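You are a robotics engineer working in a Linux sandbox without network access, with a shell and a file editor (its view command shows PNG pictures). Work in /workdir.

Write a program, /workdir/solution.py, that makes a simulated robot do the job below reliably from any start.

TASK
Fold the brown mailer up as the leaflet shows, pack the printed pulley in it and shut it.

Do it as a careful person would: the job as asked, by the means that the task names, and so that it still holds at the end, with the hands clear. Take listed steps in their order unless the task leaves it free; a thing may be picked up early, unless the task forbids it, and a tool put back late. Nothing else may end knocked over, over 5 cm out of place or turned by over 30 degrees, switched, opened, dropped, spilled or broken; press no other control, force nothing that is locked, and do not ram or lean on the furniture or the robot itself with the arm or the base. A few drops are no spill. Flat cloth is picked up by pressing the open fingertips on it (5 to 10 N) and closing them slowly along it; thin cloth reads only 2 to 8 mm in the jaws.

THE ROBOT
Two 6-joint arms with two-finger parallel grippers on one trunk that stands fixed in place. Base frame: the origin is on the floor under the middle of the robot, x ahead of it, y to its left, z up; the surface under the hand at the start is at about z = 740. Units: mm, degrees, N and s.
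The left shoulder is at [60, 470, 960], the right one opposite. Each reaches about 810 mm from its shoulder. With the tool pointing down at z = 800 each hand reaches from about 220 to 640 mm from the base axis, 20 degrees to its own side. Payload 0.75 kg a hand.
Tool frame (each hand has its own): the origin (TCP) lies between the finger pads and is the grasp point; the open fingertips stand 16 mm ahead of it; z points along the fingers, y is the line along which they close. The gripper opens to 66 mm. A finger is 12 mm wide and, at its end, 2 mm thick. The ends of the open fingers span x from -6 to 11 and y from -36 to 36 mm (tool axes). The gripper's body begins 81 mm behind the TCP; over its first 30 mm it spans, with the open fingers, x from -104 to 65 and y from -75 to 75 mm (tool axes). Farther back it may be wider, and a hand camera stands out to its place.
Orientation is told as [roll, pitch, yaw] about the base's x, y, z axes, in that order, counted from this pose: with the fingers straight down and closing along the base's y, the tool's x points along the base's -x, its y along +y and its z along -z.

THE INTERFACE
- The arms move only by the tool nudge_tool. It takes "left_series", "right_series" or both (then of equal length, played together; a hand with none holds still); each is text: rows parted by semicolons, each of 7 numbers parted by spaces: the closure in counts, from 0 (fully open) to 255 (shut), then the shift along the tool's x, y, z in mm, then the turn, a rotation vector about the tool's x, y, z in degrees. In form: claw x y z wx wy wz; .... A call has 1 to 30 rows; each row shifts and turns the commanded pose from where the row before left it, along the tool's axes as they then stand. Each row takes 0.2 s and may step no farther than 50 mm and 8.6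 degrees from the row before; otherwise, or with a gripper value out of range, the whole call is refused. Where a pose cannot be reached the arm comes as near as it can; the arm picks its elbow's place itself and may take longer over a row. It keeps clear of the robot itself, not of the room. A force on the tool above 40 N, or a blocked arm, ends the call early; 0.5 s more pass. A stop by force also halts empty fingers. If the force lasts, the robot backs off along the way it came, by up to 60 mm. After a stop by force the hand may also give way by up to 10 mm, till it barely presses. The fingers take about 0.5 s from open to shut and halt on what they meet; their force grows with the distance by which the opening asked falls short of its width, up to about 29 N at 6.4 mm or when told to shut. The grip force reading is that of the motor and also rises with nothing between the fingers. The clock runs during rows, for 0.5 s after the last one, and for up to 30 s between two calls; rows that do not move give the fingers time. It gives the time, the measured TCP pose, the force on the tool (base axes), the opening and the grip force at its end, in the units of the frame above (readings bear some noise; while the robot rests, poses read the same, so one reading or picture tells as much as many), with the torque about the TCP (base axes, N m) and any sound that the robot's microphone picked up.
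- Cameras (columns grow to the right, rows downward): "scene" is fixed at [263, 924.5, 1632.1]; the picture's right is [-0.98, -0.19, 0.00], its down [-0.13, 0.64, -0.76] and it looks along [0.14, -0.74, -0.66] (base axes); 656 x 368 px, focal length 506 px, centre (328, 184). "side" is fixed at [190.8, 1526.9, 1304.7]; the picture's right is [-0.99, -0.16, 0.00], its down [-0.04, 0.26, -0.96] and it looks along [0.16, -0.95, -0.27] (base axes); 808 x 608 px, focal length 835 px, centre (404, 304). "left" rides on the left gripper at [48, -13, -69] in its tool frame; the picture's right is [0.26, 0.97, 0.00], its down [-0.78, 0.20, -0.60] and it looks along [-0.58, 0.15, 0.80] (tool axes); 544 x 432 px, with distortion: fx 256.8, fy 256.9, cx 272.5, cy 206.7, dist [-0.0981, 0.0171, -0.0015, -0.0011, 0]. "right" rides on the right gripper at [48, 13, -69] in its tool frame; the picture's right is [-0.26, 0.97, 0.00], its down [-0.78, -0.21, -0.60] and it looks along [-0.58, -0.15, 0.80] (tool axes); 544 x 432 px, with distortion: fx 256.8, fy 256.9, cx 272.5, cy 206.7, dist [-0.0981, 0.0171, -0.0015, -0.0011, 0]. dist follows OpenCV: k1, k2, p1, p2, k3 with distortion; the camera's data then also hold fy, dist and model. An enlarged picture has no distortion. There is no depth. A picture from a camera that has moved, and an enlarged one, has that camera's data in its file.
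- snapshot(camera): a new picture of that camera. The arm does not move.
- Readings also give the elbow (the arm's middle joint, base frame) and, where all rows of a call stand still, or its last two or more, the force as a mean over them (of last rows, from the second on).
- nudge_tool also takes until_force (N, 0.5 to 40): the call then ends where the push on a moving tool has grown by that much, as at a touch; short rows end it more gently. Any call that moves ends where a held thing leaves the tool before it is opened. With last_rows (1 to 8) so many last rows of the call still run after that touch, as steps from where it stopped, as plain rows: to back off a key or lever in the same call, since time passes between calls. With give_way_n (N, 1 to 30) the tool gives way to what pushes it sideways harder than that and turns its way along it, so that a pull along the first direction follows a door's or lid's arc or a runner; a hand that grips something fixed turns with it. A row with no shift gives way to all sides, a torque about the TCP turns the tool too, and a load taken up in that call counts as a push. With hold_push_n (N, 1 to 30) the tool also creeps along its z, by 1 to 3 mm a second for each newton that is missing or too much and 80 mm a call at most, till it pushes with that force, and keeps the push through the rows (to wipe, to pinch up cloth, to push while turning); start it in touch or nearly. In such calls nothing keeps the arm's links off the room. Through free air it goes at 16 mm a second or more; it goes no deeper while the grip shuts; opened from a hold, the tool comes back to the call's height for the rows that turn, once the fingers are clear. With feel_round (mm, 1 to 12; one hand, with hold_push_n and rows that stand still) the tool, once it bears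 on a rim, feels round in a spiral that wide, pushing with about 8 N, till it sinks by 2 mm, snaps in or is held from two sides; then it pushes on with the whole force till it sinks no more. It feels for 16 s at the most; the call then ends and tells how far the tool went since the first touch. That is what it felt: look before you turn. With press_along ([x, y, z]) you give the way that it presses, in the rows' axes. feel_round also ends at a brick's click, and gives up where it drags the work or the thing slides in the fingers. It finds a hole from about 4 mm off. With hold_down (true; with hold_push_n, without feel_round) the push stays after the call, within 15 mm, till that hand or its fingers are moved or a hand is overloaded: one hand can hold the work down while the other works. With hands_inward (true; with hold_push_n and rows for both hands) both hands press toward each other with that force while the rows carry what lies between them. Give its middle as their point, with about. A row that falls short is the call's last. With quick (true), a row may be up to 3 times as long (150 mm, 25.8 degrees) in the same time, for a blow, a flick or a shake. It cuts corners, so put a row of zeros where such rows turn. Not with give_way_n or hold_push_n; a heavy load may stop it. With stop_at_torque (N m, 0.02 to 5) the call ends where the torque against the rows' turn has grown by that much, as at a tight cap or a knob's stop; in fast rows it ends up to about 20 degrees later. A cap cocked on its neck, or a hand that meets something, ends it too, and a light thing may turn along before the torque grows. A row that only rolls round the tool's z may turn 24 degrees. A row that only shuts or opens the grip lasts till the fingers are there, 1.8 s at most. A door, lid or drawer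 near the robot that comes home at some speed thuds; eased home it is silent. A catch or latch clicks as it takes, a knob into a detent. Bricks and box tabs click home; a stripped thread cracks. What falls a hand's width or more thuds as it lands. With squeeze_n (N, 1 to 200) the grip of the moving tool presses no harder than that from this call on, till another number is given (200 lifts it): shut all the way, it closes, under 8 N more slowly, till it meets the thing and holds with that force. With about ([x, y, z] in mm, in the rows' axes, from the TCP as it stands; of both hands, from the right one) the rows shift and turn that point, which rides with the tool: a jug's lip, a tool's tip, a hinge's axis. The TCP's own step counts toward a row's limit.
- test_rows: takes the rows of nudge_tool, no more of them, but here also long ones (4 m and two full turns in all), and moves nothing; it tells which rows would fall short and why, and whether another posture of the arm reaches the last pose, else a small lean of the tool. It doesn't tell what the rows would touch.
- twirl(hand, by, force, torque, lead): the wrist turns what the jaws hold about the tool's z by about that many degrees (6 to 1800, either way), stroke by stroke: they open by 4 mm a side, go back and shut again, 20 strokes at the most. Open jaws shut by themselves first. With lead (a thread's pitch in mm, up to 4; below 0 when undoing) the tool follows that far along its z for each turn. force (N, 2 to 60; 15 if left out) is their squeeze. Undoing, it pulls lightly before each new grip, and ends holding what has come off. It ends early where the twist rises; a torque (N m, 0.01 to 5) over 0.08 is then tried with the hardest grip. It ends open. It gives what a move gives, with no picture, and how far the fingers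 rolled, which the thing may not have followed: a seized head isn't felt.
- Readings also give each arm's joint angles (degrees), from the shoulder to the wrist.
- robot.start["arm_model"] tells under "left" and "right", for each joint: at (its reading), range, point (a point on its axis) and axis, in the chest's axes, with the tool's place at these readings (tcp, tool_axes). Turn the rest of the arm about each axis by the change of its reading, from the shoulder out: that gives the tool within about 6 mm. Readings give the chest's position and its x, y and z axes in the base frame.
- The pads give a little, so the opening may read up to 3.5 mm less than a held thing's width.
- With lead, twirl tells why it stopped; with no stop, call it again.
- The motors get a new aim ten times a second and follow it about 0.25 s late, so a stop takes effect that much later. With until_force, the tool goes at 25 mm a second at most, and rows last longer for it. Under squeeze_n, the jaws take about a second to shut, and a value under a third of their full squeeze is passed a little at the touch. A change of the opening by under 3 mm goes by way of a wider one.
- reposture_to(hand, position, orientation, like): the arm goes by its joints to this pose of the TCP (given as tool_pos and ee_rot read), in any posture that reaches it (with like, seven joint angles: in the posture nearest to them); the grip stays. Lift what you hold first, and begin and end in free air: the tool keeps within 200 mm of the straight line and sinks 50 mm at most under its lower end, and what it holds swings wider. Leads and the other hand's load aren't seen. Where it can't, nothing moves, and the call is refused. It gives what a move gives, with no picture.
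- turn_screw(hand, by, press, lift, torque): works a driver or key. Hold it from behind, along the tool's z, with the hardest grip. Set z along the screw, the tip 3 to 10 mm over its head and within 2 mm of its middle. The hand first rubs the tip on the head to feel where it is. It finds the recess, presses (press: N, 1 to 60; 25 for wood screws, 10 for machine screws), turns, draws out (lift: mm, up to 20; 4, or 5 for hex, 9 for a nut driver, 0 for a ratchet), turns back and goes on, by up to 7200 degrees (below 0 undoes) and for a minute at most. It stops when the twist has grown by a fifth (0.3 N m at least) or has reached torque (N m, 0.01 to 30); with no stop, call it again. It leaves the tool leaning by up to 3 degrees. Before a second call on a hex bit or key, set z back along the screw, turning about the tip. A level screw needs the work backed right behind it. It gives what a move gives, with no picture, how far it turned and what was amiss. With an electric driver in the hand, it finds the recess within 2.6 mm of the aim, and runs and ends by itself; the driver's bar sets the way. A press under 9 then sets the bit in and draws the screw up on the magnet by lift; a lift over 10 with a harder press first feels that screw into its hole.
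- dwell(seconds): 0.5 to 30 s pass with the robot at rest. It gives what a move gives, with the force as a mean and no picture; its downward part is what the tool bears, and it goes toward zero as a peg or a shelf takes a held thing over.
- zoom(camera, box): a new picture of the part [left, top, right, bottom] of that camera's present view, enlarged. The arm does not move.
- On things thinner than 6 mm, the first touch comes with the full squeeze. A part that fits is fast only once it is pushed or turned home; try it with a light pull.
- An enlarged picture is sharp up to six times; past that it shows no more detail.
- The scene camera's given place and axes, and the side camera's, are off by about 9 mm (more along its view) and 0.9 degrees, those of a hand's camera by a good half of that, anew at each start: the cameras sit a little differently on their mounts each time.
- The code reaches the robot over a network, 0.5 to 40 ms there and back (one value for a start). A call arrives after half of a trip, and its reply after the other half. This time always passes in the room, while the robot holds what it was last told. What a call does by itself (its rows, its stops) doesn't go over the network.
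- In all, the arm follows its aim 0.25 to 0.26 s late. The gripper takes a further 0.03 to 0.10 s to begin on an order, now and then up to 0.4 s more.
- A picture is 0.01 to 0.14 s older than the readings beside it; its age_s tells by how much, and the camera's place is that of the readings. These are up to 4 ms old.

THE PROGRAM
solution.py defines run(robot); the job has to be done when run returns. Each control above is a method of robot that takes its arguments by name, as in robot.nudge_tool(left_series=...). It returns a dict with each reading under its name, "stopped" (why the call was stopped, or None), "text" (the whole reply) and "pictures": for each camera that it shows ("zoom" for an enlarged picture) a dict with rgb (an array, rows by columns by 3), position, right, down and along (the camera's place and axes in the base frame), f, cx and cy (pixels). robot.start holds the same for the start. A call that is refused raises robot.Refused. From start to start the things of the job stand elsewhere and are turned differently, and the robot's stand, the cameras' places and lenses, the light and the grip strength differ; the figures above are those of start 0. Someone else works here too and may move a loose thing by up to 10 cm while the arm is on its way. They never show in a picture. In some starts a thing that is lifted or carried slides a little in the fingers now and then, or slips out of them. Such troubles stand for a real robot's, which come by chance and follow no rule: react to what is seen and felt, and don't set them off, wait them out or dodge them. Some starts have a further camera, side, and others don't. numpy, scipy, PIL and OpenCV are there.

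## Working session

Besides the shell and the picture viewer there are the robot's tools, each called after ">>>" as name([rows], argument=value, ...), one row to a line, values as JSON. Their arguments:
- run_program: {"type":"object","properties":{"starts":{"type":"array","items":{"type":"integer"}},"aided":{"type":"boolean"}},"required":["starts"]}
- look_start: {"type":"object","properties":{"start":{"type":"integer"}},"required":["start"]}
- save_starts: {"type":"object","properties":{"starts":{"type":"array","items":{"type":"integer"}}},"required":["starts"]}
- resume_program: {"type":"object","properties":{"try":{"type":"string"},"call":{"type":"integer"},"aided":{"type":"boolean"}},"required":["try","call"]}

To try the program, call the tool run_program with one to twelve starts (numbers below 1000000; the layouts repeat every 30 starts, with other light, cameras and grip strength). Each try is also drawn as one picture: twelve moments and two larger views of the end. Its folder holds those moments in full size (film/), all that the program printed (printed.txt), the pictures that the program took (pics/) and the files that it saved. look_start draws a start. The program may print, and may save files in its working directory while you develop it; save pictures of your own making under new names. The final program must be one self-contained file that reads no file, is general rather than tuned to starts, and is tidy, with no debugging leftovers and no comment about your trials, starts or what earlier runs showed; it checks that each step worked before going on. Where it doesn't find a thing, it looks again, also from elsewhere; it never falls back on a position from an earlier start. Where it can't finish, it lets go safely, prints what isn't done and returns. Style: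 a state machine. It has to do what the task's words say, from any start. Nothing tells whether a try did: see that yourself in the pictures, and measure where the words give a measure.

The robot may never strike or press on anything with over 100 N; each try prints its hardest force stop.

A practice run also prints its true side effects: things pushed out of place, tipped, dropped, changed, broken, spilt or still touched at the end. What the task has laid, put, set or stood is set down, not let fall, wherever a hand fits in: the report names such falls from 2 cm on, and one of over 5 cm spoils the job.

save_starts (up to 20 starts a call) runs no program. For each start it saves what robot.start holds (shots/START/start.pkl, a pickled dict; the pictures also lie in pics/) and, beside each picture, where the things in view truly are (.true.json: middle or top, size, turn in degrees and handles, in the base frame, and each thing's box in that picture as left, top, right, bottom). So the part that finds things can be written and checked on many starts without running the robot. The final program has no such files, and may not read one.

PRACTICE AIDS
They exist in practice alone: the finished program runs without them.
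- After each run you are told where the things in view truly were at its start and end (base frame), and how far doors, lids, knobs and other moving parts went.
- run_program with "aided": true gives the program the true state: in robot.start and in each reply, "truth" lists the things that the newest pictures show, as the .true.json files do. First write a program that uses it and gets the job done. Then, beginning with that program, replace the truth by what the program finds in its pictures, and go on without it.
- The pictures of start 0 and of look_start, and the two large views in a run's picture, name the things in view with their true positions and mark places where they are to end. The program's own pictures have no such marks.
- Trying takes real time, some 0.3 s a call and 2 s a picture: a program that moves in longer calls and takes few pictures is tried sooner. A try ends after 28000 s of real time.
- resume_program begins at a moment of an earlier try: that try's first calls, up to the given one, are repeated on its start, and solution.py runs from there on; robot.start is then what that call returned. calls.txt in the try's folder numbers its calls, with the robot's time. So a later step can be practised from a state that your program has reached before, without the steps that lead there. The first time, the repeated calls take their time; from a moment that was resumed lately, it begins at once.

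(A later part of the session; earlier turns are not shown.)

```bash
cd /workdir/dev; sed -n 261,500p p5_job.py; cat dbg.py e.py e1.py e2.py mk.py
```

```text
        self.go(hand, front(62), 15)
        self.follow(hand, [front(a) for a in (82, 92)], 3)
        self.press(hand, [Pose(push=NO_PUSH), front(70), front(70, 165)], 15)
        self.go(hand, [back(95, 165), back(62, 165), back(62)])
        self.go(hand, back(97), 8); rep('pushed', hand)
        self.go(hand, [back(72), back(72, 165)], 10); rep('righted', hand)
        self.box = box.folded({"front": 85, "back": 88})

    def on_front(self, hand, z=32, tilt=0, opening=0, force=0):
        """The grip on the front wall; with a tilt it lifts the front and the far side off the table."""
        box, s = self.box, SIDE[hand]
        off_wing = -9 if box.angles[hand + " wing"] > 40 else 0
        rot = box.tool(off_wing + tilt / 2, s * (23 + tilt / 2), (0, -s))
        return Pose(box.at(tilt / 2 - 54, s * 47, z + 108 * sind(tilt)), rot, opening, -force * UP)

    def take_front(self, hand):
        """Holds the mailer by its front wall."""
        self.travel({hand: self.on_front(hand, 66, opening=34)}, 85)
        self.go(hand, self.on_front(hand, opening=34), 12)
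        self.body.settle(hand, 1.0)
        self.grip(hand, "front wall")

    def leave_front(self, hand):
        self.go(hand, [self.on_front(hand), self.on_front(hand, opening=30)], rest=3)
        self.go(hand, [self.on_front(hand, 85, opening=30), Pose(self.box.at(-40, SIDE[hand] * 190, 85))])

    def fold_side(self, hand):
        box, s, other = self.box, SIDE[hand], OTHER[hand]
        outer, top, inner = (hand + " " + n for n in ("outer", "top", "inner"))
        out = box.axes[:, 1] * s

        def under(rise):
            twist, lean, slope, overlap, gap = (np.interp(rise, [20, 88], ends) for ends in ((90, 0), (45, 26), (56, 88), (20, 28), (5, 2)))
            edge = box.folded({outer: rise}).at(-12, s * 200, 0, outer)
            tip = edge + box.folded({outer: slope}).frame(outer)[0] @ vec(0, -s * overlap, -gap)
            return Pose(tip, box.tool(np.interp(lean, [26, 45], [0, 6]), s * lean, (cosd(twist), s * sind(twist))), 0)

        def behind(rise, gap=3):
            point = box.folded({outer: rise}).at(-15, s * 126, 0, outer)
            return finger_at(point + gap * out, box.tool(0, s * 26, (1, 0)), out, 66)

        def pushing(over, bend, r, lean, backing):
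            point = box.folded({outer: 90, top: over, inner: bend}).at(-15, s * (148 + r), -1, inner)
            rot = box.tool(np.interp(lean, [0, 25], [-3, 0]), s * lean, (1, 0))
            return finger_at(point, rot, -out, np.clip((box.at(0, s * backing, 0) - point) @ out / cosd(lean), 0, 66))

        self.take_front(other)
        if box.angles[top] + box.angles[inner] < 50 or box.angles[outer] < 25:
            self.travel({hand: Pose(box.at(-12, s * 222, 10), under(0).rot, 0)})
            self.go(other, self.on_front(other, tilt=13), 8); rep('tilted')
            self.go(hand, [Pose(box.at(-12, s * v, 7)) for v in (210, 190)], 10)
            raising = [under(a) for a in (18, 30, 45, 60, 75, 90)]
            rolling = [(15, 10, 25, 26, 0), (35, 10, 26, 26, 120), (60, 10, 27, 26, 116), (88, 12, 29, 24, 106)]
        else:
            self.travel({hand: behind(box.angles[outer], 25)})
            raising = [behind(a) for a in np.linspace(box.angles[outer], 92, 4)]
            rolling = [(88, 12, 29, 20, 92)]
        rolling += [(96, 28, 32, 14, 94), (96, 45, 42, 4, 93)]
        self.go(other, [self.on_front(other), self.on_front(other, force=11)], 8); rep('down')
        self.follow(hand, raising, 6)
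        self.follow(hand, [pushing(*p) for p in rolling], 8)
        self.body.clicks = 0
        pinched = self.pinch_side(hand)
        self.leave_front(other)
        if not pinched:
            raise Trouble("the %s side wall did not roll in" % hand)
        self.box = box.folded({outer: 90, top: 90, inner: 90})
        self.press_home(hand)
        if self.body.clicks >= 2:
            self.latched.add(hand)

    def pinch_side(self, hand):
        """Pinches the rolled wall together and draws its tabs down into their slots."""
        box, s, arm = self.box, SIDE[hand], self.arms[hand]
        for lean in range(3, 19):
            u, upright = 0.8 * lean - 17, box.tool(-lean, 0, (1, 0))
            if arm.stretch(box.at(u, s * 85, 6), upright) < REACH:
                break
        self.press(hand, Pose(box.at(u, s * 73, 7), upright, 40, -2 * UP)); rep('low', hand)
        for attempt in range(5):
            self.go(hand, Pose(box.at(u, s * 84, 5), upright, 14, NO_PUSH), 3, rest=2, squeeze_n=24); fine('half', hand)
            if arm.opening > 20:
                break
            self.go(hand, Pose(box.at(u, s * 85, 16)), 3)
            self.go(hand, Pose(opening=0), rest=4); fine('pinched', hand)
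            if arm.opening < 5:
                break
            self.go(hand, Pose(), rest=3, squeeze_n=8)
            self.go(hand, [Pose(box.at(u, s * 85, 6), push=-14 * UP), Pose(), Pose(), Pose(push=NO_PUSH)], 1.5); fine('dragged', hand)
            if self.body.clicks >= 2:
                break
        pinched = 5 <= arm.opening <= 20
        self.go(hand, Pose(opening=36 if pinched else 66), rest=3, squeeze_n=200); fine('open', hand)
        self.go(hand, [Pose(box.at(-15, s * 85, 80)), Pose(), Pose(box.at(-20, s * 110, 85))], 15)
        fine('side', hand)
        return pinched

    def press_home(self, hand):
        """Presses the top of a rolled wall level."""
        box, s = self.box, SIDE[hand]
        self.travel({hand: Pose(box.at(-45, s * 110, 85), box.tool(-12, 0, (0, -s)), 0)}, 0)
        self.go(hand, Pose(box.at(-12, s * 84, 63)), 15)
        self.body.settle(hand, 1.0)
        self.go(hand, [Pose(box.at(-12, s * 84, 57)), Pose(push=-16 * UP)], 3, rest=2); fine('home', hand)
        self.go(hand, [Pose(push=NO_PUSH), Pose(box.at(-12, s * 84, 70)), Pose(box.at(-45, s * 110, 85))], 12); fine('rim', hand)

    def fold_wing(self, hand):
        box, s, wing, other = self.box, SIDE[hand], hand + " wing", OTHER[hand]

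        def on_side(z, opening, force=0):
            return Pose(box.at(-27, -s * 85, z), box.tool(-15, 0, (1, 0)), opening, -force * UP)

        def on_wing(angle, u=180, opening=0):
            b = box.folded({wing: angle, "lid": box.angles["lid"] + np.interp(angle, [100, 150], [0, 4])})
            return Pose(b.at(u, s * 110, MID, wing), b.frame(wing)[0] @ tool_axes([-cosd(18), -s * sind(18), 0], x=[0, s, 0]), opening)

        start = box.angles[wing]
        self.travel({other: on_side(70, 40)}, 85)
        self.go(other, on_side(36, 40), 12)
        self.body.settle(other, 1.0)
        self.go(other, [on_side(36, 0), on_side(36, 0, 11)], rest=2)
        self.travel({hand: on_wing(start, 212, 40)}, 165)
        self.go(hand, on_wing(start, opening=40), 12)
        self.body.settle(hand, 1.0)
        self.grip(hand, wing)
        self.go(hand, [on_wing(a) for a in np.linspace(start, 165, 25)]); rep('peak', hand)
        self.body.robot.dwell(seconds=10)
        self.go(hand, [on_wing(a) for a in range(155, 94, -10)])
        self.go(hand, Pose(opening=24), rest=3)
        self.go(hand, [on_wing(95, 215, 24), Pose(box.at(-20, s * 150, 165))])
        self.go(other, [on_side(36, 0), on_side(36, 30), on_side(75, 30)], 15)
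        self.box = box.folded({wing: 92}); rep(wing)

    def before_pulley(self, hand, pulley, distance):
        """The pose, this far short of its grasp, from which the hand takes the pulley most easily."""
        arm, laid = self.arms[hand], self.box.tool(-33, 0, (-1, 0))

        def ease(rot):
            q, miss = arm.solve(pulley, rot, np.r_[arm.aim_q[:3], 0, 60, 0])
            u, v, _ = self.box.local(pulley - 110 * rot[:, 2])
            from_lid = np.hypot(u - 54, max(abs(v) - 80, 0))
            return min(q[4], 35) - abs(q[3]) / 20 - miss - max(arm.stretch(pulley, rot), 560) + min(from_lid, 105)

        rot = max((turn([0, 0, yaw]) @ laid for yaw in range(-90, 91, 15)), key=ease)
        return Pose(pulley + rot @ vec(distance / 5, 0, 9 - distance) + 22 * UP, rot, 66)

    def pack(self, hand, pulley):
        box, s, arm = self.box, SIDE[hand], self.arms[hand]
        laid = box.tool(-33, 0, (-1, 0))
        grasp = laid @ vec(0, 0, 9) + 22 * UP
        on_pulley = pulley + arm.aim[1] @ vec(0, 0, 9) + 22 * UP
        self.go(hand, Pose(on_pulley - 20 * arm.aim[1][:, 2]), 12)
        self.go(hand, Pose(on_pulley), 8)
        self.body.settle(hand)
        self.go(hand, Pose(opening=0), rest=3); rep('pulley %g' % arm.opening, hand)
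        if arm.opening < 15:
            raise Trouble("the pulley is not in the grip")
        u, v, _ = box.local(pulley)
        self.travel({hand: Pose(box.at(u, s * max(s * v, 215), 19) + on_pulley - pulley, arm.aim[1])}, 0)
        self.travel({hand: Pose(box.at(-28, s * 190, 19) + grasp, laid)}, 0)
        self.go(hand, [Pose(box.at(u, s * v, z) + grasp) for u, v, z in ((-28, 150, 19), (-28, 140, 66), (-28, 0, 66), (-8, 0, 58), (5, 0, 25))]); rep('over %g' % arm.opening, hand)
        self.go(hand, [Pose(box.at(5, 0, 4) + grasp), Pose(push=-2 * UP)], 5)
        if arm.opening < 15:
            raise Trouble("the pulley slipped out of the grip")
        self.go(hand, Pose(opening=64, push=NO_PUSH), rest=3)
        self.go(hand, [Pose(box.at(-5, 0, 50)), Pose(box.at(-32, 0, 90))], 15); rep('packed', hand)

    def hold_rim(self, hand):
        """Presses the mailer to the table by the top of a side wall."""
        box, s = self.box, SIDE[hand]
        self.travel({hand: Pose(box.at(5, s * 120, 80), box.tool(0, s * 48, (-1, 0)), 0)})
        self.go(hand, Pose(box.at(5, s * 84.5, 66)))
        self.body.settle(hand)
        self.go(hand, [Pose(box.at(5, s * 84.5, 56)), Pose(push=-15 * UP)], 3); rep('rim', hand)

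    def leave_rim(self, hand):
        self.go(hand, [Pose(push=NO_PUSH), Pose(self.box.at(5, SIDE[hand] * 88, 70)), Pose(self.box.at(5, SIDE[hand] * 130, 90))], 12)

    def fold_flap(self, hand):
        box, s = self.box, SIDE[hand]

        def on_flap(angle, v=60, opening=0, play=0):
            b = box.folded({"flap": angle, "lid": box.angles["lid"] + min(angle / 6, 6)})
            rot = b.folded({"flap": angle + play}).frame("flap")[0]
            return Pose(b.at(236, s * v, MID, "flap"), rot @ tool_axes([-sind(6), -s * cosd(6), 0], x=[1, 0, 0]), opening)

        start = box.angles["flap"]
        self.hold_rim(OTHER[hand])
        self.travel({hand: on_flap(start, 130, 40)})
        self.go(hand, on_flap(start, opening=40), 12)
        self.body.settle(hand, 1.0)
        self.grip(hand, "flap")
        self.go(hand, [on_flap(a, play=4) for a in np.linspace(start, 91, 16)]); rep('peak', hand)
        self.body.robot.dwell(seconds=5)
        self.go(hand, [on_flap(a) for a in (80, 65, 52)])
        self.go(hand, Pose(opening=24), rest=3)
        self.go(hand, on_flap(52, 125, 24))
        self.leave_rim(OTHER[hand])
        self.box = box.folded({"flap": 51}); rep('flap')

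    def tuck_in(self, hand):
        box, s = self.box.folded({"back": 88}), SIDE[hand]
        ahead, opening = box.axes[:, 0], 47

        def leaning(lean):
            return box.tool(lean, s * np.interp(lean, [-10, 20], [14, 28]), (0, -s))

        def astride(lid, flap, gap=0):
            """One finger on the flap and the other on the lid."""
            lean = 92 - lid - np.degrees(np.arcsin(32 * sind(flap) / opening))
            point = box.folded({"lid": lid, "flap": flap}).at(np.interp(lid, [58, 70], [245, 240]), -s * 38, -gap, "flap")
            return finger_at(point, leaning(np.clip(lean, -14, 20)), -ahead, opening)

        def on_lid(lid, u, gap=0):
            return finger_at(box.folded({"lid": lid}).at(u, -s * 38, -gap, "lid"), leaning(-14), ahead, opening)

        lid, flap = self.box.angles["lid"] + self.box.angles["back"] - 88, self.box.angles["flap"]
        self.hold_rim(OTHER[hand])
        self.travel({hand: astride(lid, flap, 10) if lid < 66 else on_lid(lid, 186, 15)})
        self.body.settle(hand, 1.0)
        if lid < 66:
            way = ((0, 0), (12, 78), (14, 93), (17, 103), (22, 108), (28, 110), (35, 111), (42, 112), (49, 112), (55, 112), (58, 112))
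            self.follow(hand, [astride(max(a, lid + 5), max(b, flap + 5)) for a, b in way]); rep('before')
            self.follow(hand, [astride(64, 110), astride(70, 104), on_lid(73, 176)]); rep('in')
        self.follow(hand, [on_lid(a, 186) for a in (77, 82, 87, 90, 92, 93)])
        self.body.robot.dwell(seconds=10)
        if self.arms[hand].pose[0][2] < on_lid(87, 186).tip[2]:
            self.latched.add("lid")
        self.press(hand, on_lid(91, 186, 40), 8); rep('shut')
        self.leave_rim(OTHER[hand])
        self.box = box.folded({"lid": 90, "flap": 90})

import pickle, base64, time
np.set_printoptions(suppress=True,linewidth=200,formatter={'float_kind':lambda x:'%.0f'%x if abs(x)>3 else '%.1f'%x})
AB={'front wall':'F','back wall':'B','lid':'lid','tuck flap':'flap','left front ear':'lfe','right front ear':'rfe','left back ear':'lbe','right back ear':'rbe','left outer wall':'lo','left wall top':'lt','left inner wall':'li','right outer wall':'ro','right wall top':'rt','right inner wall':'ri','left lid wing':'lw','right lid wing':'rw'}
_out=open('out.txt','w')
_print=print; QUIET=False
def print(*a): _print(*a,file=_out); _out.flush()
SHOWN={}
def angles_of(T):
    A={k:T['brown mailer '+k]['now'] for k in AB if 'brown mailer '+k in T}; m=T.get('brown mailer')
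    for wall,e in (('front',-1),('back',1)):
        for sd in ('left','right'):
            t=T.get('brown mailer %s %s ear'%(sd,wall))
            if t and m and wall+' wall' not in A:
                d=turn([0,0,-m['yaw']-90])@np.array(t['axis'])*e*SIDE[sd]; A[wall+' wall']=np.degrees(np.arctan2(d[2],e*d[0]))
    return A
class Spy:
    def __init__(s,robot,n=0): s._r=robot; s.start=robot.start; s.Refused=robot.Refused; s.n=n; s.log=[]; s.last=robot.start
    def __getattr__(s,name):
        def f(**k):
            r=getattr(s._r,name)(**k); s.n+=1; s.last=r; s.log.append((s.n,name,k,dict(r)))
            for key in r:
                if 'sound' in key or 'hear' in key or 'short' in key or 'reach' in key: print('  #',s.n,key,r[key])
            for l in r['text'].split('\n'):
                if any(w in l for w in ('click','thud')): print('  #',s.n,l[:200])
            return r
        return f
    def truth(s):
        T={t['name']:t for t in s.last.get('truth',[])}; m=T.get('brown mailer')
        o='' if not m else 'box %d,%d,%d t%d '%(*m['centre'][:2],m['yaw']+90,m['tilt'])
        if o==SHOWN.get('o'): o=''
        else: SHOWN['o']=o
        A=angles_of(T)
        return o+' '.join('%s=%.0f'%(AB[k],a) for k,a in A.items() if abs(a-SHOWN.get(k,0))>1.5 and not SHOWN.update({k:a}))
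        return o+' '.join('%s=%g'%(a,T['brown mailer '+k]['now']) for k,a in AB.items() if 'brown mailer '+k in T and abs(T['brown mailer '+k]['now'])>0.4)
    def zoom_at(s,cam,p,size):
        c=s.cams[cam]; d=np.array(p)-c['position']; z=d@c['along']
        x=c['cx']+c['f']*(d@c['right'])/z; y=c['cy']+c['f']*(d@c['down'])/z; H,W=c['shape'][:2]
        h=min(H/2,c['f']*size/z/2); w=h*W/H; x=np.clip(x,w,W-w); y=np.clip(y,h,H-h)
        return s.zoom(camera=cam,box=[int(x-w),int(y-h),int(x+w),int(y+h)])
def note(*a): print(*a)
def cp(name=None):
    if J.box is None: return
    pickle.dump(dict(n=spy.n,cams=spy.cams,arms={h:a.__dict__ for h,a in body.arms.items()},place=J.box.place,angles=J.box.angles,off=OFF,
        job={k:v for k,v in J.__dict__.items() if k not in('body','arms','box','robot','groups','views','step')}),open('cp_%s.pkl'%(name or spy.n),'wb'))
OFF=np.zeros(3); KEPT=[]; LOOKS=[]
def state_key(r): return tuple(np.ravel([[p['position'],100*np.array(p['along'])] for p in r['pictures'].values()])[:6].tolist())
def setup(robot):
    global body,spy,S,L,R,J,OFF
    S=pickle.loads(base64.b64decode(STATE)) if 'STATE' in globals() else None
    if 'STATES' in globals(): S=pickle.loads(base64.b64decode(STATES[min(STATES,key=lambda c:np.abs(np.array(c)-state_key(robot.start)).sum())]))
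    spy=Spy(robot,S['n'] if S else 0)
    if S is None:
        spy.cams={k:{**{a:b for a,b in c.items() if a!='rgb'},'shape':c['rgb'].shape} for k,c in robot.start['pictures'].items()}
        J=Job(spy); body=J.body
    else:
        body=Body.__new__(Body); body.robot=spy; body.reply=robot.start; body.arms={}; spy.cams=S['cams']; OFF=S['off']
        for h,d in S['arms'].items(): a=Arm.__new__(Arm); a.__dict__.update(d); body.arms[h]=a
        J=Job.__new__(Job); Hands.__init__(J,body); J.__dict__.update(S['job'],robot=spy,groups=[],views=[],box=Mailer(S['place'],S['angles']))
    L,R=body.arms['left'],body.arms['right']
def loc(p): return J.box.axes.T@(p-J.box.at(0,0,0))
def rep(t='',h=None):
    print('  ',t,'#%d'%spy.n,*['%s %s lag %s'%(k[0].upper(),loc(a.pose[0]),J.box.axes.T@(a.aim[0]-a.pose[0])) for k,a in body.arms.items() if h in(None,k)],spy.truth())
def fine(t,h):
    T={t['name']:t for t in spy.last.get('truth',[])}; a=body.arms[h]
    print('  ',t,'#%d'%spy.n,loc(a.pose[0]),'o',a.opening,'Fz %.0f'%a.force[2],[T.get('brown mailer %s %s'%(h,k),{}).get('now') for k in('outer wall','wall top','inner wall')],T.get('brown mailer',{}).get('centre'))
def dump(name,x): pickle.dump(x,open(name+'.pkl','wb'))
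def keep(job,cam,v): KEPT.append(dict(n=spy.n,cam=cam,q=v.q,pos=v.pos,rot=v.rot))
def true_box(k=3):
    T={t['name']:t for e in spy.log[-k:] for t in e[3].get('truth',[])}; m=T.get('brown mailer')
    if not m: return None
    A={k.replace(' wall top',' top').replace(' wall','').replace('lid wing','wing').replace('tuck ',''):a for k,a in angles_of(T).items()}
    return vec(*m['centre'][:2],m['yaw']+90),A,m['tilt']
SHORT={k.replace(' wall top',' top').replace(' wall','').replace('lid wing','wing').replace('tuck ',''):v for k,v in AB.items()}
def show(place,A): return '(%.1f %.1f %.1f) '%tuple(place)+' '.join('%s=%.0f'%(v,A[k]) for k,v in SHORT.items() if abs(A.get(k,0))>1.5)
LASTA={}
def looked(job,box,share):
    global OFF
    t=true_box(); o=''
    if t:
        if 'learnt' in job.done and box.angles['front']<8: OFF=(box.place-t[0])*vec(1,1,0)
        o='| err %s '%(box.place-t[0]-OFF)+' '.join('%s=%.0f!%.0f'%(SHORT[k],box.angles[k],a) for k,a in t[1].items() if abs(a-box.angles[k])>(4 if k in('front','back','lid','flap') else 20))
    LOOKS.append(dict(n=spy.n,prior=(job.box.place,job.box.angles),true=t or (box.place,box.angles,0),off=OFF,doubts=job.doubts))
    print('LOOK #%d %.2f (%.0f %.0f %.0f)'%(spy.n,share,*box.place),' '.join('%s=%.0f'%(v,box.angles[k]) for k,v in SHORT.items() if k in job.doubts or abs(box.angles[k]-LASTA.get(k,0))>9),o); LASTA.update(box.angles)
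def pic(size=330,z=50):
    if J.box:
        for c in J.fixed: spy.zoom_at(c,J.box.at(0,0,z),size)
def run(robot):
    setup(robot)
    try: exp()
    except Exception:
        import traceback; print('FAIL',traceback.format_exc()[-430:])
    finally: pic(250); dump('log',spy.log); dump('views',(KEPT,LOOKS)); cp("end")
def exp():
    J.run(J.begin if S is None else J.choose)
TRIES_PER_STEP=4; TROUBLES_IN_ALL=6
def exp():
    body.reply=spy.dwell(seconds=0.5); body.take(body.reply); body.anchor()
    J.run(J.choose)
TRIES_PER_STEP=4; TROUBLES_IN_ALL=4
def exp():
    stop=lambda: None
    ch=J.choose
    def choose():
        if J.steps_left()[0][0]!='roll the left side': return None
        return ch()
    J.choose=choose
    try: J.run(choose)
    finally: del J.choose
TRIES_PER_STEP=3; TROUBLES_IN_ALL=4
_cp=cp
def cp(name=None):
    c=J.__dict__.pop('choose',None); _cp(name)
    if c: J.choose=c
import sys,base64,pickle
o=''
for f in sys.argv[1:]:
    if f.endswith('.pkl'):
        b=open(f,'rb').read(); o+='\nSTATE=%r\n'%base64.b64encode(b); print('resume at call',pickle.loads(b)['n'])
    else: o+=open('/workdir/dev/'+f).read()
open('/workdir/solution.py','w').write(o); compile(o,'s','exec')
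```

```bash
cd /workdir/dev; cat p4_box.py p2_cal.py p3_see.py
```

```text
# ---------------------------------------------------------------- the mailer

# The blank's own frame: origin under the middle of its floor, u toward the lid, v to the left.
MID = 1.5                                       # half the card's thickness; the creases lie there


def mirrored(half):
    return half + [(u, -v) for u, v in half[::-1] if v]


def blank_panels():
    """For each panel: its parent, a point of its crease, the way it runs from there, its outline."""
    panels = {
        "floor": ("table", (54.2, 0), (-1, 0), mirrored([(-54, 88.4), (54.2, 88.4)])),
        "front": ("floor", (-54, 0), (-1, 0),
                  mirrored([(-97, 0), (-98, 4.5), (-101, 8.3), (-107, 10.3), (-107, 85), (-54, 85)])),
        "back": ("floor", (54.2, 0), (1, 0), mirrored([(54.2, 85), (107.1, 85)])),
        "lid": ("back", (107.1, 0), (1, 0), mirrored([(107.1, 77.3), (211.6, 77.3)])),
        "flap": ("lid", (211.6, 0), (1, 0),
                 mirrored([(211.6, 72.5), (238, 72.3), (247, 70), (254, 64.5), (258, 58), (259, 50)]))}
    ear = [(105, 85), (103.5, 112), (90.5, 136), (62, 136), (58.3, 132), (56.5, 85)]
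    for hand, s in SIDE.items():
        for name, parent, crease, outline in (
                ("front ear", "front", 85, [(-u, v) for u, v in ear]),
                ("back ear", "back", 85, ear[::-1]),
                ("outer", "floor", 88.4, [(-55.5, 88.4), (-55.5, 141.3), (55.5, 141.3), (55.5, 88.4)]),
                ("top", hand + " outer", 141.3, [(-51, 141.3), (-50.5, 148), (50.5, 148), (51, 141.3)]),
                ("inner", hand + " top", 148, [(-50.5, 148), (-48.5, 200), (48.5, 200), (50.5, 148)]),
                ("wing", "lid", 77.3,
                 [(110, 77.3), (114.8, 91), (123, 101), (134, 110), (155, 121.5), (191, 121.5), (205, 77.3)])):
            panels[hand + " " + name] = (parent, (0, s * crease), (0, s), [(u, s * v) for u, v in outline][::s])
    return panels


PANELS = blank_panels()
NAMES = list(PANELS)
CORNERS = [np.array([(u, v, MID) for u, v in PANELS[name][3]]) for name in NAMES]
MAP_CORNER = vec(-120, -215)


def panel_map():
    """The number of the panel on each square millimetre of the flat blank, or -1."""
    numbers = np.full((390, 430), -1, np.int16)
    for number, name in enumerate(NAMES):
        corners = (np.array(PANELS[name][3]) - MAP_CORNER)[:, ::-1]
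        cv2.fillPoly(numbers, [np.round(corners * 8).astype(np.int32)], number, shift=3)
    return numbers


PANEL_MAP = panel_map()


def panel_at(points):
    cells = np.clip(points[..., :2] - MAP_CORNER + 0.5, 0, vec(*PANEL_MAP.shape) - 1).astype(int)
    return PANEL_MAP[cells[..., 0], cells[..., 1]]


def panel_edges():
    """Points along the panels' edges: panel number, place on the flat blank, the way out of the panel."""
    rows = []
    for number, corners in enumerate(CORNERS):
        sense = np.sign(cross(corners, np.roll(corners, -1, 0))[:, 2].sum())
        for a, b in zip(corners, np.roll(corners, -1, 0)):
            count = int(np.linalg.norm(b - a) / 4.5)
            for point in a + (b - a) * (np.arange(count)[:, None] + 0.5) / max(count, 1):
                on_tab = abs(point[1]) > 199 and 15 < abs(point[0]) < 42
                if not on_tab:
                    rows.append((number, point, sense * cross(unit(b - a), UP)))
    return [np.array(column) for column in zip(*rows)]


EDGE_PANEL, EDGE_POINT, EDGE_OUT = panel_edges()


class Mailer:
    """Where the mailer lies (x, y, yaw) and how far each crease is folded."""

    def __init__(self, place, angles=None):
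        self.place = np.array(place, float)
        self.angles = dict(angles or {name: 0.0 for name in PANELS})
        self.axes = turn([0, 0, place[2]])
        self.frames = {"table": (self.axes, vec(place[0], place[1], TABLE_Z))}

    def folded(self, angles):
        return Mailer(self.place, {**self.angles, **angles})

    def frame(self, name):
        if name not in self.frames:
            parent, crease, way, _ = PANELS[name]
            rot, shift = self.frame(parent)
            fold, pivot = turn(self.angles[name] * vec(way[1], -way[0], 0)), vec(*crease, MID)
            self.frames[name] = rot @ fold, shift + rot @ (pivot - fold @ pivot)
        return self.frames[name]

    def at(self, u, v, z, panel="floor"):
        """Where the point is now that lies at u, v, z while the blank is flat and rides on this panel."""
        rot, shift = self.frame(panel)
        return rot @ vec(u, v, z) + shift

    def local(self, point):
        return (point - self.at(0, 0, 0)) @ self.axes

    def tool(self, lean_u, lean_v, x):
        """Tool axes with the wrist leaning toward u and v by these degrees and x near that way."""
        return self.axes @ tool_axes(-vec(*np.tan(np.radians([lean_u, lean_v])), 1), x=[*x, 0])

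    def all_frames(self):
        return [np.array(column) for column in zip(*map(self.frame, NAMES))]

    def first_hit(self, eye, points):
        """Where the rays from eye through points first meet a panel (1 is at the point), and which."""
        rots, shifts = self.all_frames()
        start, rays = ((eye - shifts)[:, None] @ rots), (points - eye) @ rots
        share = (MID - start[..., 2]) / (rays[..., 2] + 1e-9)
        met = (panel_at(start + rays * share[..., None]) == np.arange(len(NAMES))[:, None]) & (share > 0)
        share = np.where(met, share, np.inf)
        return share.min(0), share.argmin(0)

    def edges_from(self, eye):
        """The edge points in sight: panel, flat place, place, tangent, and whether they are on the outline."""
        rots, shifts = (a[EDGE_PANEL] for a in self.all_frames())
        middles, outs = turned(rots, EDGE_POINT) + shifts, turned(rots, EDGE_OUT)
        tangents = cross(rots[:, :, 2], outs)
        beside = cross(tangents, middles - eye)
        sense = np.sign((beside * outs).sum(1, keepdims=True))
        beside *= sense / (np.linalg.norm(beside, axis=1, keepdims=True) + 1e-9)
        face = MID * np.sign((beside * rots[:, :, 2]).sum(1, keepdims=True))
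        points = middles + face * rots[:, :, 2]
        seen = (1 - self.first_hit(eye, points)[0]) * np.linalg.norm(points - eye, axis=1) < 2
        (near, _), (far, behind) = (self.first_hit(eye, points + gap * beside) for gap in (1.5, 5))
        level = np.abs((self.all_frames()[0][behind, :, 2] * rots[:, :, 2]).sum(1)) > 0.98
        seen &= ~(level & (np.abs(far - 1) < 0.04))
        return [a[seen] for a in (EDGE_PANEL, EDGE_POINT + face * UP, points, tangents * sense, np.isinf(np.minimum(near, far)))]

# ---------------------------------------------------------------- cameras

class View:
    """A picture with its lens; pos and rot are the camera's place and axes."""

    def __init__(self, picture):
        self.rgb = picture["rgb"]
        self.height, self.width = self.rgb.shape[:2]
        self.focal = vec(picture["f"], picture.get("fy", picture["f"]))
        self.centre = vec(picture["cx"], picture["cy"]) - 0.5
        self.dist = np.array(picture.get("dist", np.zeros(5)), float)
        self.pos = np.array(picture["position"], float)
        self.rot = nearest_rotation(np.column_stack([picture[k] for k in ("right", "down", "along")]))
        self.hand = self.q = None
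        smooth = cv2.GaussianBlur(self.rgb.astype(np.float32), (0, 0), 0.7)
        red, green, blue = np.log(smooth + 4).transpose(2, 0, 1)
        self.bright, self.shade = smooth.max(2), (red + green) / 2
        self.green = green - np.maximum(red, blue)
        cool = (red - blue)[(self.bright > 70) & (red < blue + 0.02) & (self.green < 0.1)]
        table = np.median(cool[cool < np.percentile(cool, 20) + 0.12]) if cool.size > 2000 else -0.22
        self.tint = (red - blue - table) / 0.76         # 0 on the blue table, 1 on the brown card
        dark = (self.bright < 75) & (np.abs(cv2.blur(self.tint, (3, 3)) - 0.42) < 0.27)
        self.robot = cv2.dilate(cv2.erode(dark.astype(np.uint8), np.ones((4, 4))), np.ones((11, 11)))
        self.card = np.interp(self.tint, [0.2, 0.7, 0.85], [-1, -0.3, 1]) * (1 - self.robot) * (self.green < 0.1)

    def project(self, points, pose=None):
        pos, rot = pose or (self.pos, self.rot)
        d = (points - pos) @ rot
        depth = np.maximum(d[..., 2], 1e-3)
        x, y = d[..., 0] / depth, d[..., 1] / depth
        k1, k2, p1, p2, k3 = self.dist
        r2 = np.minimum(x * x + y * y, 4)
        gain = 1 + r2 * (k1 + r2 * (k2 + r2 * k3))
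        xs, ys = np.clip(x, -2, 2), np.clip(y, -2, 2)
        bent = np.stack([x * gain + 2 * p1 * xs * ys + p2 * (r2 + 2 * xs * xs),
                         y * gain + p1 * (r2 + 2 * ys * ys) + 2 * p2 * xs * ys], -1)
        return self.centre + self.focal * bent

    def inside(self, px, margin=4):
        return ((px[..., 0] > margin) & (px[..., 0] < self.width - 1 - margin)
                & (px[..., 1] > margin) & (px[..., 1] < self.height - 1 - margin))

    def clear_at(self, px):
        return self.inside(px) & (sample(self.robot, px, 0) == 0)

    def edge_normals(self, points, tangents, pose=None):
        px = self.project(points, pose)
        along = self.project(points + 0.3 * tangents, pose) - px
        normals = np.column_stack([along[:, 1], -along[:, 0]])
        return px, normals / (np.linalg.norm(normals, axis=1, keepdims=True) + 1e-9)


def sample(image, px, order=1):
    return map_coordinates(image, [px[..., 1], px[..., 0]], order=order, mode="nearest")


def find_steps(image, px, normals, reach, low, high):
    """Along each normal, where the picture (clipped to low..high) rises most, and by how much."""
    s = np.arange(-reach - 1, reach + 1.01, 0.5)
    profile = sample(image, px[:, None] + normals[:, None] * s[:, None])
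    clipped = np.clip(profile, low, high)
    rise, slope, s = clipped[:, 4:] - clipped[:, :-4], profile[:, 4:] - profile[:, :-4], s[2:-2]
    best = ((rise + 0.1 * slope) * (1 - 0.4 * np.abs(s) / reach)).argmax(1)
    rows = np.arange(len(px))
    weight = np.maximum(slope - 0.5 * slope[rows, best][:, None], 0) * (np.abs(s - s[best][:, None]) < 2.6)
    offset = (weight * s).sum(1) / (weight.sum(1) + 1e-9)
    return px + normals * offset[:, None], rise[rows, best]


def find_contrast(image, px, normals, reach):
    """Along each normal, where the picture changes most either way, and by how much."""
    s = np.arange(-reach - 1, reach + 1.01, 0.5)
    across = px[:, None] + normals[:, None] * s[:, None]
    profile = sum(sample(image, across + t * normals[:, None, ::-1] * vec(1, -1)) for t in (-2, 0, 2)) / 3
    change = np.abs(profile[:, 4:] - profile[:, :-4])
    return px + normals * s[2:-2][change.argmax(1)][:, None], change.max(1)


def robust(gaps, scale):
    """These gaps, shrunk so that far ones count little in a sum of squares."""
    return np.sign(gaps) * scale * np.sqrt(np.log1p((gaps / scale) ** 2))


# Edges of one finger that a hand camera sees against the background: ends (tool frame), samples.
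FINGER_EDGES = (((8.9, 2.0, 15.5), (19.0, 24.0, -34.5), 14),
                ((-0.9, 0.0, 15.5), (8.9, 0.0, 15.5), 5),
                ((-19.0, 5.06, -34.5), (-0.9, 0.0, 15.5), 14))


def finger_edge_points(opening):
    points, tangents = [], []
    for side in (-1, 1):
        for a, b, count in FINGER_EDGES:
            a, b = np.array(a), np.array(b)
            p = a + (b - a) * ((np.arange(count) + 1.2) / (count + 1.4))[:, None]
            points.append((p + vec(0, opening / 2 - 0.08, 0)) * vec(1, side, 1))
            tangents.append(np.tile(unit(b - a) * vec(side, 1, side), (count, 1)))
    return np.vstack(points), np.vstack(tangents)


def fit_mount(nominal, view, opening):
    """A hand camera's true place in the tool frame, from where it sees its own fingers."""
    x = np.zeros(6)

    def mount(x):
        return nominal[0] + x[:3], nominal[1] @ turn(x[3:])

    def misfit(x):
        return np.r_[((view.project(points[ok], mount(x)) - hits[ok]) * normals[ok]).sum(1),
                     x * vec(0.07, 0.07, 0.07, 0.6, 0.6, 0.6) * reach / 3]

    points, tangents = finger_edge_points(opening)
    for reach in (45, 30, 20, 12, 6, 4, 3):
        px, normals = view.edge_normals(points, tangents, mount(x))
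        hits, rise = find_steps(view.bright, px, normals, reach, 55, 110)
        ok = (rise > 15) & view.inside(px)
        fit = least_squares(misfit, x, loss="cauchy", f_scale=reach / 6)
        x = fit.x
    return mount(x), (np.abs(fit.fun[:-6]) < 0.6).sum() / len(points)


# ---------------------------------------------------------------- finding things

GRID = 4.0
TABLE_GRID = np.stack(np.meshgrid(np.arange(60, 900, GRID), np.arange(-600, 600, GRID), TABLE_Z, indexing="ij"), -1)[:, :, 0]


def from_above(view, image):
    px = view.project(TABLE_GRID)
    return sample(image.astype(np.float32), px) * view.inside(px)


def find_blank(view, yaws):
    """Roughly where this picture shows the flat blank, and how well (about 1 for all of it)."""
    evidence, found = from_above(view, view.card), []
    offsets = np.stack(np.meshgrid(*[np.arange(-75, 76) * GRID] * 2, indexing="ij"), -1)
    for yaw in yaws:
        shape = (panel_at(offsets @ turn([0, 0, yaw])[:2, :2]) >= 0).astype(np.float32)
        pattern = (2 * shape - cv2.dilate(shape, np.ones((11, 11)))) / shape.sum()
        score = cv2.filter2D(evidence, -1, pattern, borderType=cv2.BORDER_CONSTANT)
        found.append((vec(*TABLE_GRID.reshape(-1, 3)[score.argmax(), :2], yaw), score.max()))
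    return max(found, key=lambda f: f[1])


def match_outline(view, place):
    """Points of the flat blank's outline, where the picture shows them, and the outline's normals there."""
    box, pos, rot = Mailer(place), view.pos, view.rot

    def misfit(x):
        px = view.project(points[ok], (pos + x[:3], turn(x[3:]) @ rot))
        return np.r_[((px - hits[ok]) * normals[ok]).sum(1), x * vec(1, 1, 1, 2, 2, 2) * reach / 50]

    for reach in (20, 12, 7, 4, 3):
        _, flat, points, tangents, outline = box.edges_from(pos)
        px, normals = view.edge_normals(points, tangents, (pos, rot))
        hits, rise = find_steps(-view.tint, px, normals, reach, -1, 0)
        ok = outline & view.inside(px) & (rise > 0.25) & view.clear_at(hits)
        fit = least_squares(misfit, np.zeros(6), loss="cauchy", f_scale=reach / 6)
        pos, rot = pos + fit.x[:3], turn(fit.x[3:]) @ rot
    good = np.abs(fit.fun[:-6]) < 1
    note('match', view.hand, good.sum(), len(good))
    if good.sum() < max(40, 0.6 * len(good)):
        return None
    return flat[ok][good], hits[ok][good], normals[ok][good]


def fit_arm_errors(arms, groups):
    """Fits both arms' errors, and the place of each group of sightings, to the outlines that were seen."""
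    n = len(ERROR_SPREAD)
    spread = np.tile(ERROR_SPREAD, 2)

    def misfit(x):
        parts = [x[:2 * n] / spread * 1.5]
        for place, (_, sightings) in zip(x[2 * n:].reshape(-1, 3), groups):
            rot, shift = Mailer(place).frame("floor")
            for view, (points, hits, normals) in sightings:
                pose = arms[view.hand].camera_pose(view.q, x[HANDS.index(view.hand) * n:][:n])
                parts.append(0.3 * ((view.project(points @ rot.T + shift, pose) - hits) * normals).sum(1))
        return np.concatenate(parts)

    start = np.concatenate([arms[h].errors for h in HANDS] + [place for place, _ in groups])
    fit = least_squares(misfit, start, loss="soft_l1", x_scale=np.r_[spread, np.ones(3 * len(groups))], max_nfev=50)
    for hand, errors in zip(HANDS, fit.x[:2 * n].reshape(2, n)):
        arms[hand].learn(errors)
    for group, place in zip(groups, fit.x[2 * n:].reshape(-1, 3)):
        group[0][:] = place
    return np.sqrt(np.mean(fit.fun[2 * n:] ** 2)) / 0.3


def area_score(views, box):
    """How much card, and how little else, the pictures show where the mailer would be."""
    corners = [c @ rot.T + shift for c, rot, shift in zip(CORNERS, *box.all_frames())]
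    ends, score = np.cumsum([len(c) for c in corners])[:-1], 0
    for view in views:
        mask = np.zeros(view.card.shape, np.uint8)
        for px in np.split(np.clip(view.project(np.vstack(corners)) * 4, -8000, 8000).astype(np.int32), ends):
            cv2.fillPoly(mask, [px], 1, shift=2)
        score += cv2.mean(view.card, mask)[0] * cv2.countNonZero(mask)
    return score / 60


def edge_score(views, box):
    """How many of the edges that the mailer would show are in the pictures, less those that are not."""
    score = 0
    for view in views:
        _, _, points, tangents, outline = box.edges_from(view.pos)
        px, normals = view.edge_normals(points, tangents)
        tint = np.clip([sample(view.tint, px + gap * normals) for gap in (-4, -2, 2, 4)], 0, 1)
        outer = np.interp(tint[1] - tint[2], [0.05, 0.2], [-1, 0])
        inner = np.interp(find_contrast(view.shade, px, normals, 2)[1], [0.03, 0.13], [-0.3, 0.6]) * (tint.min(0) > 0.8)
        score += (np.where(outline, outer, inner) * view.clear_at(px)).sum()
    return score


def search_place(views, box):
    """The place, up to a hand's length from the given one, where the pictures show the mailer."""
    for reach, swing, count in ((125, 30, 5), (25, 16, 2), (10, 6, 2), (4, 2, 1)):
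        steps = np.linspace(-1, 1, 2 * count + 1)
        tried = (Mailer(box.place + vec(x * reach, y * reach, a * swing), box.angles)
                 for x in steps for y in steps for a in np.linspace(-1, 1, 5))
        box = max(tried, key=lambda b: area_score(views, b))
    return box


def search_folds(views, box, names):
    """The angles of these creases that the pictures show; the given ones stay unless others fit better."""
    expected = box.angles

    def score(b):
        return area_score(views, b) + edge_score(views, b) - sum(min(abs(b.angles[n] - expected[n]) / 5, 3) for n in names)

    found = []
    for b in (box, max((box.folded(dict.fromkeys(names, a)) for a in range(0, 91, 10)), key=score)):
        for name in names * min(len(names), 2):
            b = max((b.folded({name: a}) for a in [b.angles[name], *range(-12, 105, 4)]), key=score)
        found.append(b)
    return max(found, key=score)


def refine_mailer(views, box, names):
    """Fits the place and these creases to the edges; also gives the share of the outline that fits."""
    start, x = box, np.zeros(3 + len(names) + 6 * len(views))
    spread = np.r_[30, 30, 15, np.full(len(names), 5.0), np.tile([0.5, 0.5, 0.5, 0.15, 0.15, 0.15], len(views))]

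    def unpack(x):
        angles = {name: start.angles[name] + change for name, change in zip(names, x[3:])}
        cameras = [(v.pos + c[:3], turn(c[3:]) @ v.rot) for v, c in zip(views, x[3 + len(names):].reshape(-1, 6))]
        return Mailer(start.place + x[:3], {**start.angles, **angles}), cameras

    def gaps(x):
        box, cameras = unpack(x)
        rots, shifts = box.all_frames()
        return np.concatenate([((view.project(turned(rots[panel], flat) + shifts[panel], camera) - hits) * normals).sum(1)
                               for view, camera, (panel, flat, hits, normals) in zip(views, cameras, matches)])

    for reach in (14, 9, 6, 4, 3):
        box, cameras = unpack(x)
        matches, weights, due = [], [], 1
        for view, camera in zip(views, cameras):
            panel, flat, points, tangents, outline = box.edges_from(camera[0])
            px, normals = view.edge_normals(points, tangents, camera)
            outer, rise = find_steps(-view.tint, px, normals, reach, -1, 0)
            inner, contrast = find_contrast(view.shade, px, normals, min(reach, 4))
            hits = np.where(outline[:, None], outer, inner)
            ok = np.where(outline, rise > 0.2, contrast > 0.1) & view.clear_at(hits)
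            matches.append([a[ok] for a in (panel, flat, hits, normals)])
            weights.append(np.where(outline, 1, 0.3)[ok])
            due += (outline & view.clear_at(px)).sum()
        weights = np.concatenate(weights)
        x = least_squares(lambda x: np.r_[robust(gaps(x), reach / 4) * weights, 1.5 * x / spread], x, x_scale=spread, max_nfev=6).x
    return unpack(x)[0], (np.abs(gaps(x)[weights == 1]) < 2).sum() / max(due, 80)


def find_mailer(views, expected, doubted, locked):
    """The mailer as the pictures show it, and the share of its outline that fits."""
    raised = [n for n in NAMES if expected.frame(n)[0][2, 2] < cosd(3) and n not in doubted + locked]
    found = []
    for attempt in range(4):
        box = search_place(views, found[-1][0] if attempt > 1 else expected) if attempt else expected
        box = refine_mailer(views, box, raised)[0]
        for _ in range(2):
            box, share = refine_mailer(views, search_folds(views, box, doubted), raised + doubted)
            if share > 0.93 and np.linalg.norm(box.place - expected.place) < 3:
                break
        found.append((box, share))
        if share > 0.88:
            break
    return max(found, key=lambda f: f[1])


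PULLEY_RADIUS, PULLEY_HEIGHT, TRAY_FLOOR = 24.0, 24.0, 4.0


def hull_middle(px):
    moments = cv2.moments(cv2.convexHull(px.astype(np.float32)))
    return vec(moments["m10"], moments["m01"]) / (moments["m00"] + 1e-9), moments["m00"]


def find_pulley(view):
    """The middle of the green pulley's underside, if this picture shows the whole of it."""
    count, labels = cv2.connectedComponents(cv2.morphologyEx((view.green > 0.17).astype(np.uint8), cv2.MORPH_OPEN, np.ones((3, 3))))
    rims = np.array([(PULLEY_RADIUS * cosd(a), PULLEY_RADIUS * sind(a), z) for a in range(0, 360, 15) for z in (0, PULLEY_HEIGHT)])
    places = TABLE_GRID[::4, ::4].reshape(-1, 3) + TRAY_FLOOR * UP
    found = []
    for label in range(1, count):
        px = np.argwhere(labels == label)[:, ::-1]
        if len(px) < 40 or not view.inside(px, 1).all():
            continue
        middle, area = hull_middle(px)
        place = places[np.linalg.norm(view.project(places) - middle, axis=1).argmin()]
        for _ in range(4):
            slopes = (view.project(place + np.eye(3)[:2]) - view.project(place)).T
            drawn, drawn_area = hull_middle(view.project(place + rims))
            place = place + np.r_[np.linalg.lstsq(slopes, middle - drawn, rcond=None)[0], 0]
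        found.append((abs(np.log(area / (drawn_area + 1) + 1e-3)), place))
    misfit, place = min(found, key=lambda f: f[0], default=(1, None))
    return place if misfit < 0.22 else None


def room_on_table(views, place):
    """For each cell of the table grid, how far (mm) it lies inside the free part of the table."""
    free = panel_at((TABLE_GRID - Mailer(place).at(0, 0, 0)) @ turn([0, 0, place[2]])) >= 0
    for view in views:
        bare = (np.abs(view.tint) < 0.17) & (view.robot == 0) & (view.green < 0.1)
        free |= from_above(view, cv2.erode(bare.astype(np.uint8), np.ones((2, 2)))) > 0.9
    free = cv2.morphologyEx(free.astype(np.uint8), cv2.MORPH_CLOSE, np.ones((5, 5)))
    return GRID * (cv2.distanceTransform(free, cv2.DIST_L2, 5) - cv2.distanceTransform(1 - free, cv2.DIST_L2, 5))


def lack_of_room(room, points, margin=0):
    return np.maximum(margin - sample(room, (points - TABLE_GRID[0, 0, :2])[..., ::-1] / GRID), 0)


def leading_hand(place):
    """The hand that comes at the front of a mailer in this place more easily."""
    return "left" if place[2] < place[1] / 20 else "right"


def closer_hand(place):
    return "left" if place[1] > 0 else "right"


def first_work_place(room, pulley):
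    """The place where both arms reach the flat blank best and neither it nor the hands meet other things."""
    far_edge, near_edge = EDGE_POINT[EDGE_POINT[:, 0] > 60, :2], EDGE_POINT[EDGE_POINT[:, 0] <= 60, :2]
    pressed = np.array(mirrored([(-30, 155), (76, 141)]))
    low_hands = np.array(mirrored([(-85, 255), (0, 262), (95, 255), (150, 220)]))
    high_hands = np.array(mirrored([(205, 200), (175, 250), (130, 300)]))
    cameras = np.array(mirrored([(-85, 285), (-10, 325), (95, 285)]))
    spots = np.stack(np.meshgrid(np.arange(340, 421, 4), np.arange(-200, 201, 5)), -1).reshape(-1, 1, 2)
    x, y = spots[:, 0].T
    found = []
    for yaw in range(-17, 18, 2):
        axes = turn([0, 0, yaw])[:2, :2].T
        s = np.array([SIDE[leading_hand((0, across, yaw))] for across in y])
        awkward = [(x - 364) / 14, (y + 20) / 45, (s * yaw + 5) / 5, (1 - s) / 2,
                   np.minimum(s * y + 30, 0) / 12, np.maximum(350 + 3 * s * yaw - x, 0) / 5]
        cost = np.square(awkward).sum(0)
        for points, margin, weight in ((far_edge, 6, 0.7), (near_edge, 6, 0.05), (pressed, 10, 0.5)):
            cost += weight * lack_of_room(room, spots + points @ axes, margin).max(1)
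        off_tray = np.linalg.norm(spots + high_hands @ axes - pulley[:2], axis=2) > 100
        cost += 0.1 * (np.minimum(lack_of_room(room, spots + high_hands @ axes), 40) * off_tray).sum(1)
        cost += 0.1 * np.minimum(lack_of_room(room, spots + low_hands @ axes), 30).sum(1)
        cost += 0.15 * np.maximum(50 - np.linalg.norm(spots + cameras @ axes - pulley[:2], axis=2), 0).sum(1)
        found.append((cost.min(), vec(*spots[cost.argmin(), 0], yaw)))
    return min(found, key=lambda f: f[0])[1]


def last_work_place(room, first):
    """The place nearest the middle between the arms to which the box can slide once its walls are up."""
    s = SIDE[closer_hand(first)]
    on_table = np.array([(68, 100), (68, 0), (68, -100), (-40, s * 100), (-54, -s * 58)]) @ turn([0, 0, 5 * s])[:2, :2].T
    way = np.linspace(first[:2], vec(364, 20 * s), 30)
    free = np.cumsum(lack_of_room(room, way[:, None] + on_table).max(1)) == 0
    return vec(*way[max(free.sum() - 1, 0)], 5 * s)
```

```bash
cd /workdir; ls runs | tail -12; cat q.sh; ls runs/058_start63; grep -n -E "STEP roll|half|pinched|dragged|click|home|LOOK" runs/058_start63/out.txt | sed -n 1,70p
```

```text
056_start47
057_start47
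058_start60
058_start63
058_start64
058_start65
058_start66
058_start72
058_start75
058_start76
058_start77
058_start97
# usage: q.sh RUNPREFIX
cd /workdir
for d in runs/$1_*; do echo "${d#runs/}: stops $(grep -c ^STOP $d/out.txt) pinches $(grep -c ' half #' $d/out.txt) edges $(grep -c ' released #' $d/out.txt) looks $(grep -c ^LOOK $d/out.txt) |" $(grep ^STEP $d/out.txt | cut -c6- | sort | uniq -c | awk '$1>1') "|" $(grep -E '^(FAIL|Not done|Trouble|.*Error)' $d/out.txt | cut -c1-100) $(grep -c '^The mailer' $d/out.txt); done
calls.txt
cp_148.pkl
cp_179.pkl
cp_210.pkl
cp_223.pkl
cp_291.pkl
cp_349.pkl
cp_371.pkl
cp_394.pkl
cp_40.pkl
cp_414.pkl
cp_434.pkl
cp_480.pkl
cp_49.pkl
cp_79.pkl
cp_99.pkl
cp_end.pkl
film
film.png
log.pkl
out.txt
pics
printed.txt
room.pkl
solution.py
views.pkl
31:   dragged #36 L [-34 139 5] lag [0.4 1.2 -0.5] R [-38 6 5] lag [2.6 -1.5 0.2] 
32:LOOK #40 1.00 (375 -24 -5)  | err [-0.7 3 0.8] 
40:LOOK #49 1.00 (377 -25 -5)  | err [0.0 0.0 0.9] 
49:LOOK #79 1.00 (376 -23 -4) F=18 lfe=11 | err [-0.4 -0.0 1.1] 
62:LOOK #99 0.99 (380 -22 -5) F=82 lfe=-2 | err [-0.1 -0.0 0.7] 
79:LOOK #148 0.99 (383 -20 -5) B=87 lid=2 lbe=-2 rbe=-14 | err [0.2 0.0 0.3] 
99:LOOK #179 0.99 (387 -21 -4) rfe=85 rbe=84 | err [-0.7 -0.1 1.0] 
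119:LOOK #210 0.99 (389 -19 -4) lfe=79 lbe=84 | err [0.0 0.6 0.7] 
125:LOOK #223 1.00 (390 -18 -4) B=89 | err [0.4 0.2 0.7] F=80!85
126:STEP roll the left side
146:   half #250 [-15 83 6] o 14.3 Fz 2 [89.7, 70.0, 107.1] [387.0, -22.0, 742.0]
147:   pinched #252 [-18 85 15] o 8.3 Fz -0 [90.0, 70.0, 110.1] [385.0, -22.0, 742.0]
148:   dragged #254 [-18 84 14] o 8.3 Fz 15 [90.0, 71.3, 108.8] [385.0, -22.0, 741.0]
149:   half #255 [-15 82 7] o 14.3 Fz 1 [89.8, 69.6, 108.9] [385.0, -22.0, 741.0]
150:   pinched #257 [-18 84 14] o 8.3 Fz -0 [90.0, 70.6, 109.5] [384.0, -22.0, 742.0]
151:   dragged #259 [-18 84 13] o 8.3 Fz 15 [90.0, 73.5, 106.8] [384.0, -23.0, 741.0]
152:   half #260 [-15 82 7] o 14.3 Fz 1 [89.7, 74.2, 104.7] [384.0, -23.0, 741.0]
153:   pinched #262 [-17 84 15] o 8.3 Fz -0 [89.8, 74.8, 105.5] [384.0, -22.0, 742.0]
154:   dragged #264 [-18 84 14] o 8.3 Fz 13 [89.9, 75.5, 104.8] [384.0, -23.0, 741.0]
155:   half #265 [-15 82 7] o 14.3 Fz 1 [89.6, 75.8, 103.1] [384.0, -23.0, 741.0]
156:   pinched #267 [-18 85 15] o 8.3 Fz -0 [89.7, 77.3, 103.0] [383.0, -22.0, 742.0]
157:   dragged #269 [-18 84 14] o 8.3 Fz 15 [90.0, 78.0, 102.4] [383.0, -22.0, 741.0]
158:   half #270 [-15 83 7] o 14.3 Fz 1 [89.6, 77.9, 101.2] [383.0, -22.0, 741.0]
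159:   pinched #272 [-18 85 15] o 8.3 Fz -1 [89.7, 78.4, 102.0] [382.0, -22.0, 742.0]
160:   dragged #274 [-17 84 15] o 8.3 Fz 14 [89.9, 79.1, 101.3] [382.0, -22.0, 741.0]
163:  # 286 heard click, click
164:  # 286 heard: click, click
165:   home #286 [-12 87 56] o 0.0 Fz 15 [89.5, 89.0, 91.5] [384.0, -22.0, 744.0]
167:LOOK #291 0.98 (385 -17 -4) lo=90 lt=99 li=88 | err [-0.1 -0.2 0.4] F=81!90
168:STEP roll the right side
188:   half #318 [-13 -83 7] o 14.3 Fz 1 [89.7, 70.0, 107.4] [386.0, -19.0, 742.0]
189:   pinched #320 [-16 -87 15] o 8.3 Fz -1 [90.0, 70.4, 109.7] [385.0, -20.0, 742.0]
190:   dragged #322 [-16 -87 14] o 8.3 Fz 17 [90.2, 72.1, 108.0] [385.0, -20.0, 741.0]
191:   half #323 [-14 -84 7] o 14.6 Fz 6 [89.7, 74.2, 104.7] [385.0, -20.0, 741.0]
192:   pinched #325 [-16 -87 15] o 8.3 Fz -0 [89.7, 77.4, 103.0] [385.0, -21.0, 742.0]
193:   dragged #327 [-15 -88 14] o 8.3 Fz 18 [90.1, 78.6, 101.8] [385.0, -21.0, 741.0]
194:   half #328 [-14 -85 5] o 15.1 Fz 2 [89.6, 78.3, 100.7] [385.0, -21.0, 742.0]
195:   pinched #330 [-15 -88 14] o 8.3 Fz -1 [89.7, 78.9, 101.5] [385.0, -21.0, 742.0]
196:  # 332 heard click, click
197:  # 332 heard: click, click
198:   dragged #332 [-15 -88 13] o 8.3 Fz 16 [90.4, 79.7, 100.7] [385.0, -21.0, 741.0]
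201:   home #344 [-12 -84 57] o 0.0 Fz 17 [89.5, 89.2, 91.3] [385.0, -21.0, 742.0]
203:LOOK #349 1.00 (386 -19 -3) lfe=90 ro=89 rt=95 ri=92 | err [-0.0 0.9 0.6] 
208:LOOK #371 1.00 (383 -16 -4) rw=96 | err [0.3 0.9 0.1] 
213:LOOK #394 1.00 (383 -15 -4) lw=97 | err [-0.1 1.0 0.8] 
220:LOOK #414 1.00 (383 -15 -4)  | err [0.4 0.9 0.8] 
226:LOOK #434 1.00 (383 -16 -5) flap=52 | err [-0.4 0.7 0.5] 
261:LOOK #480 0.99 (367 -14 3) lid=97 flap=81 | err [-1.0 1.7 0.3] lid=97!91
```

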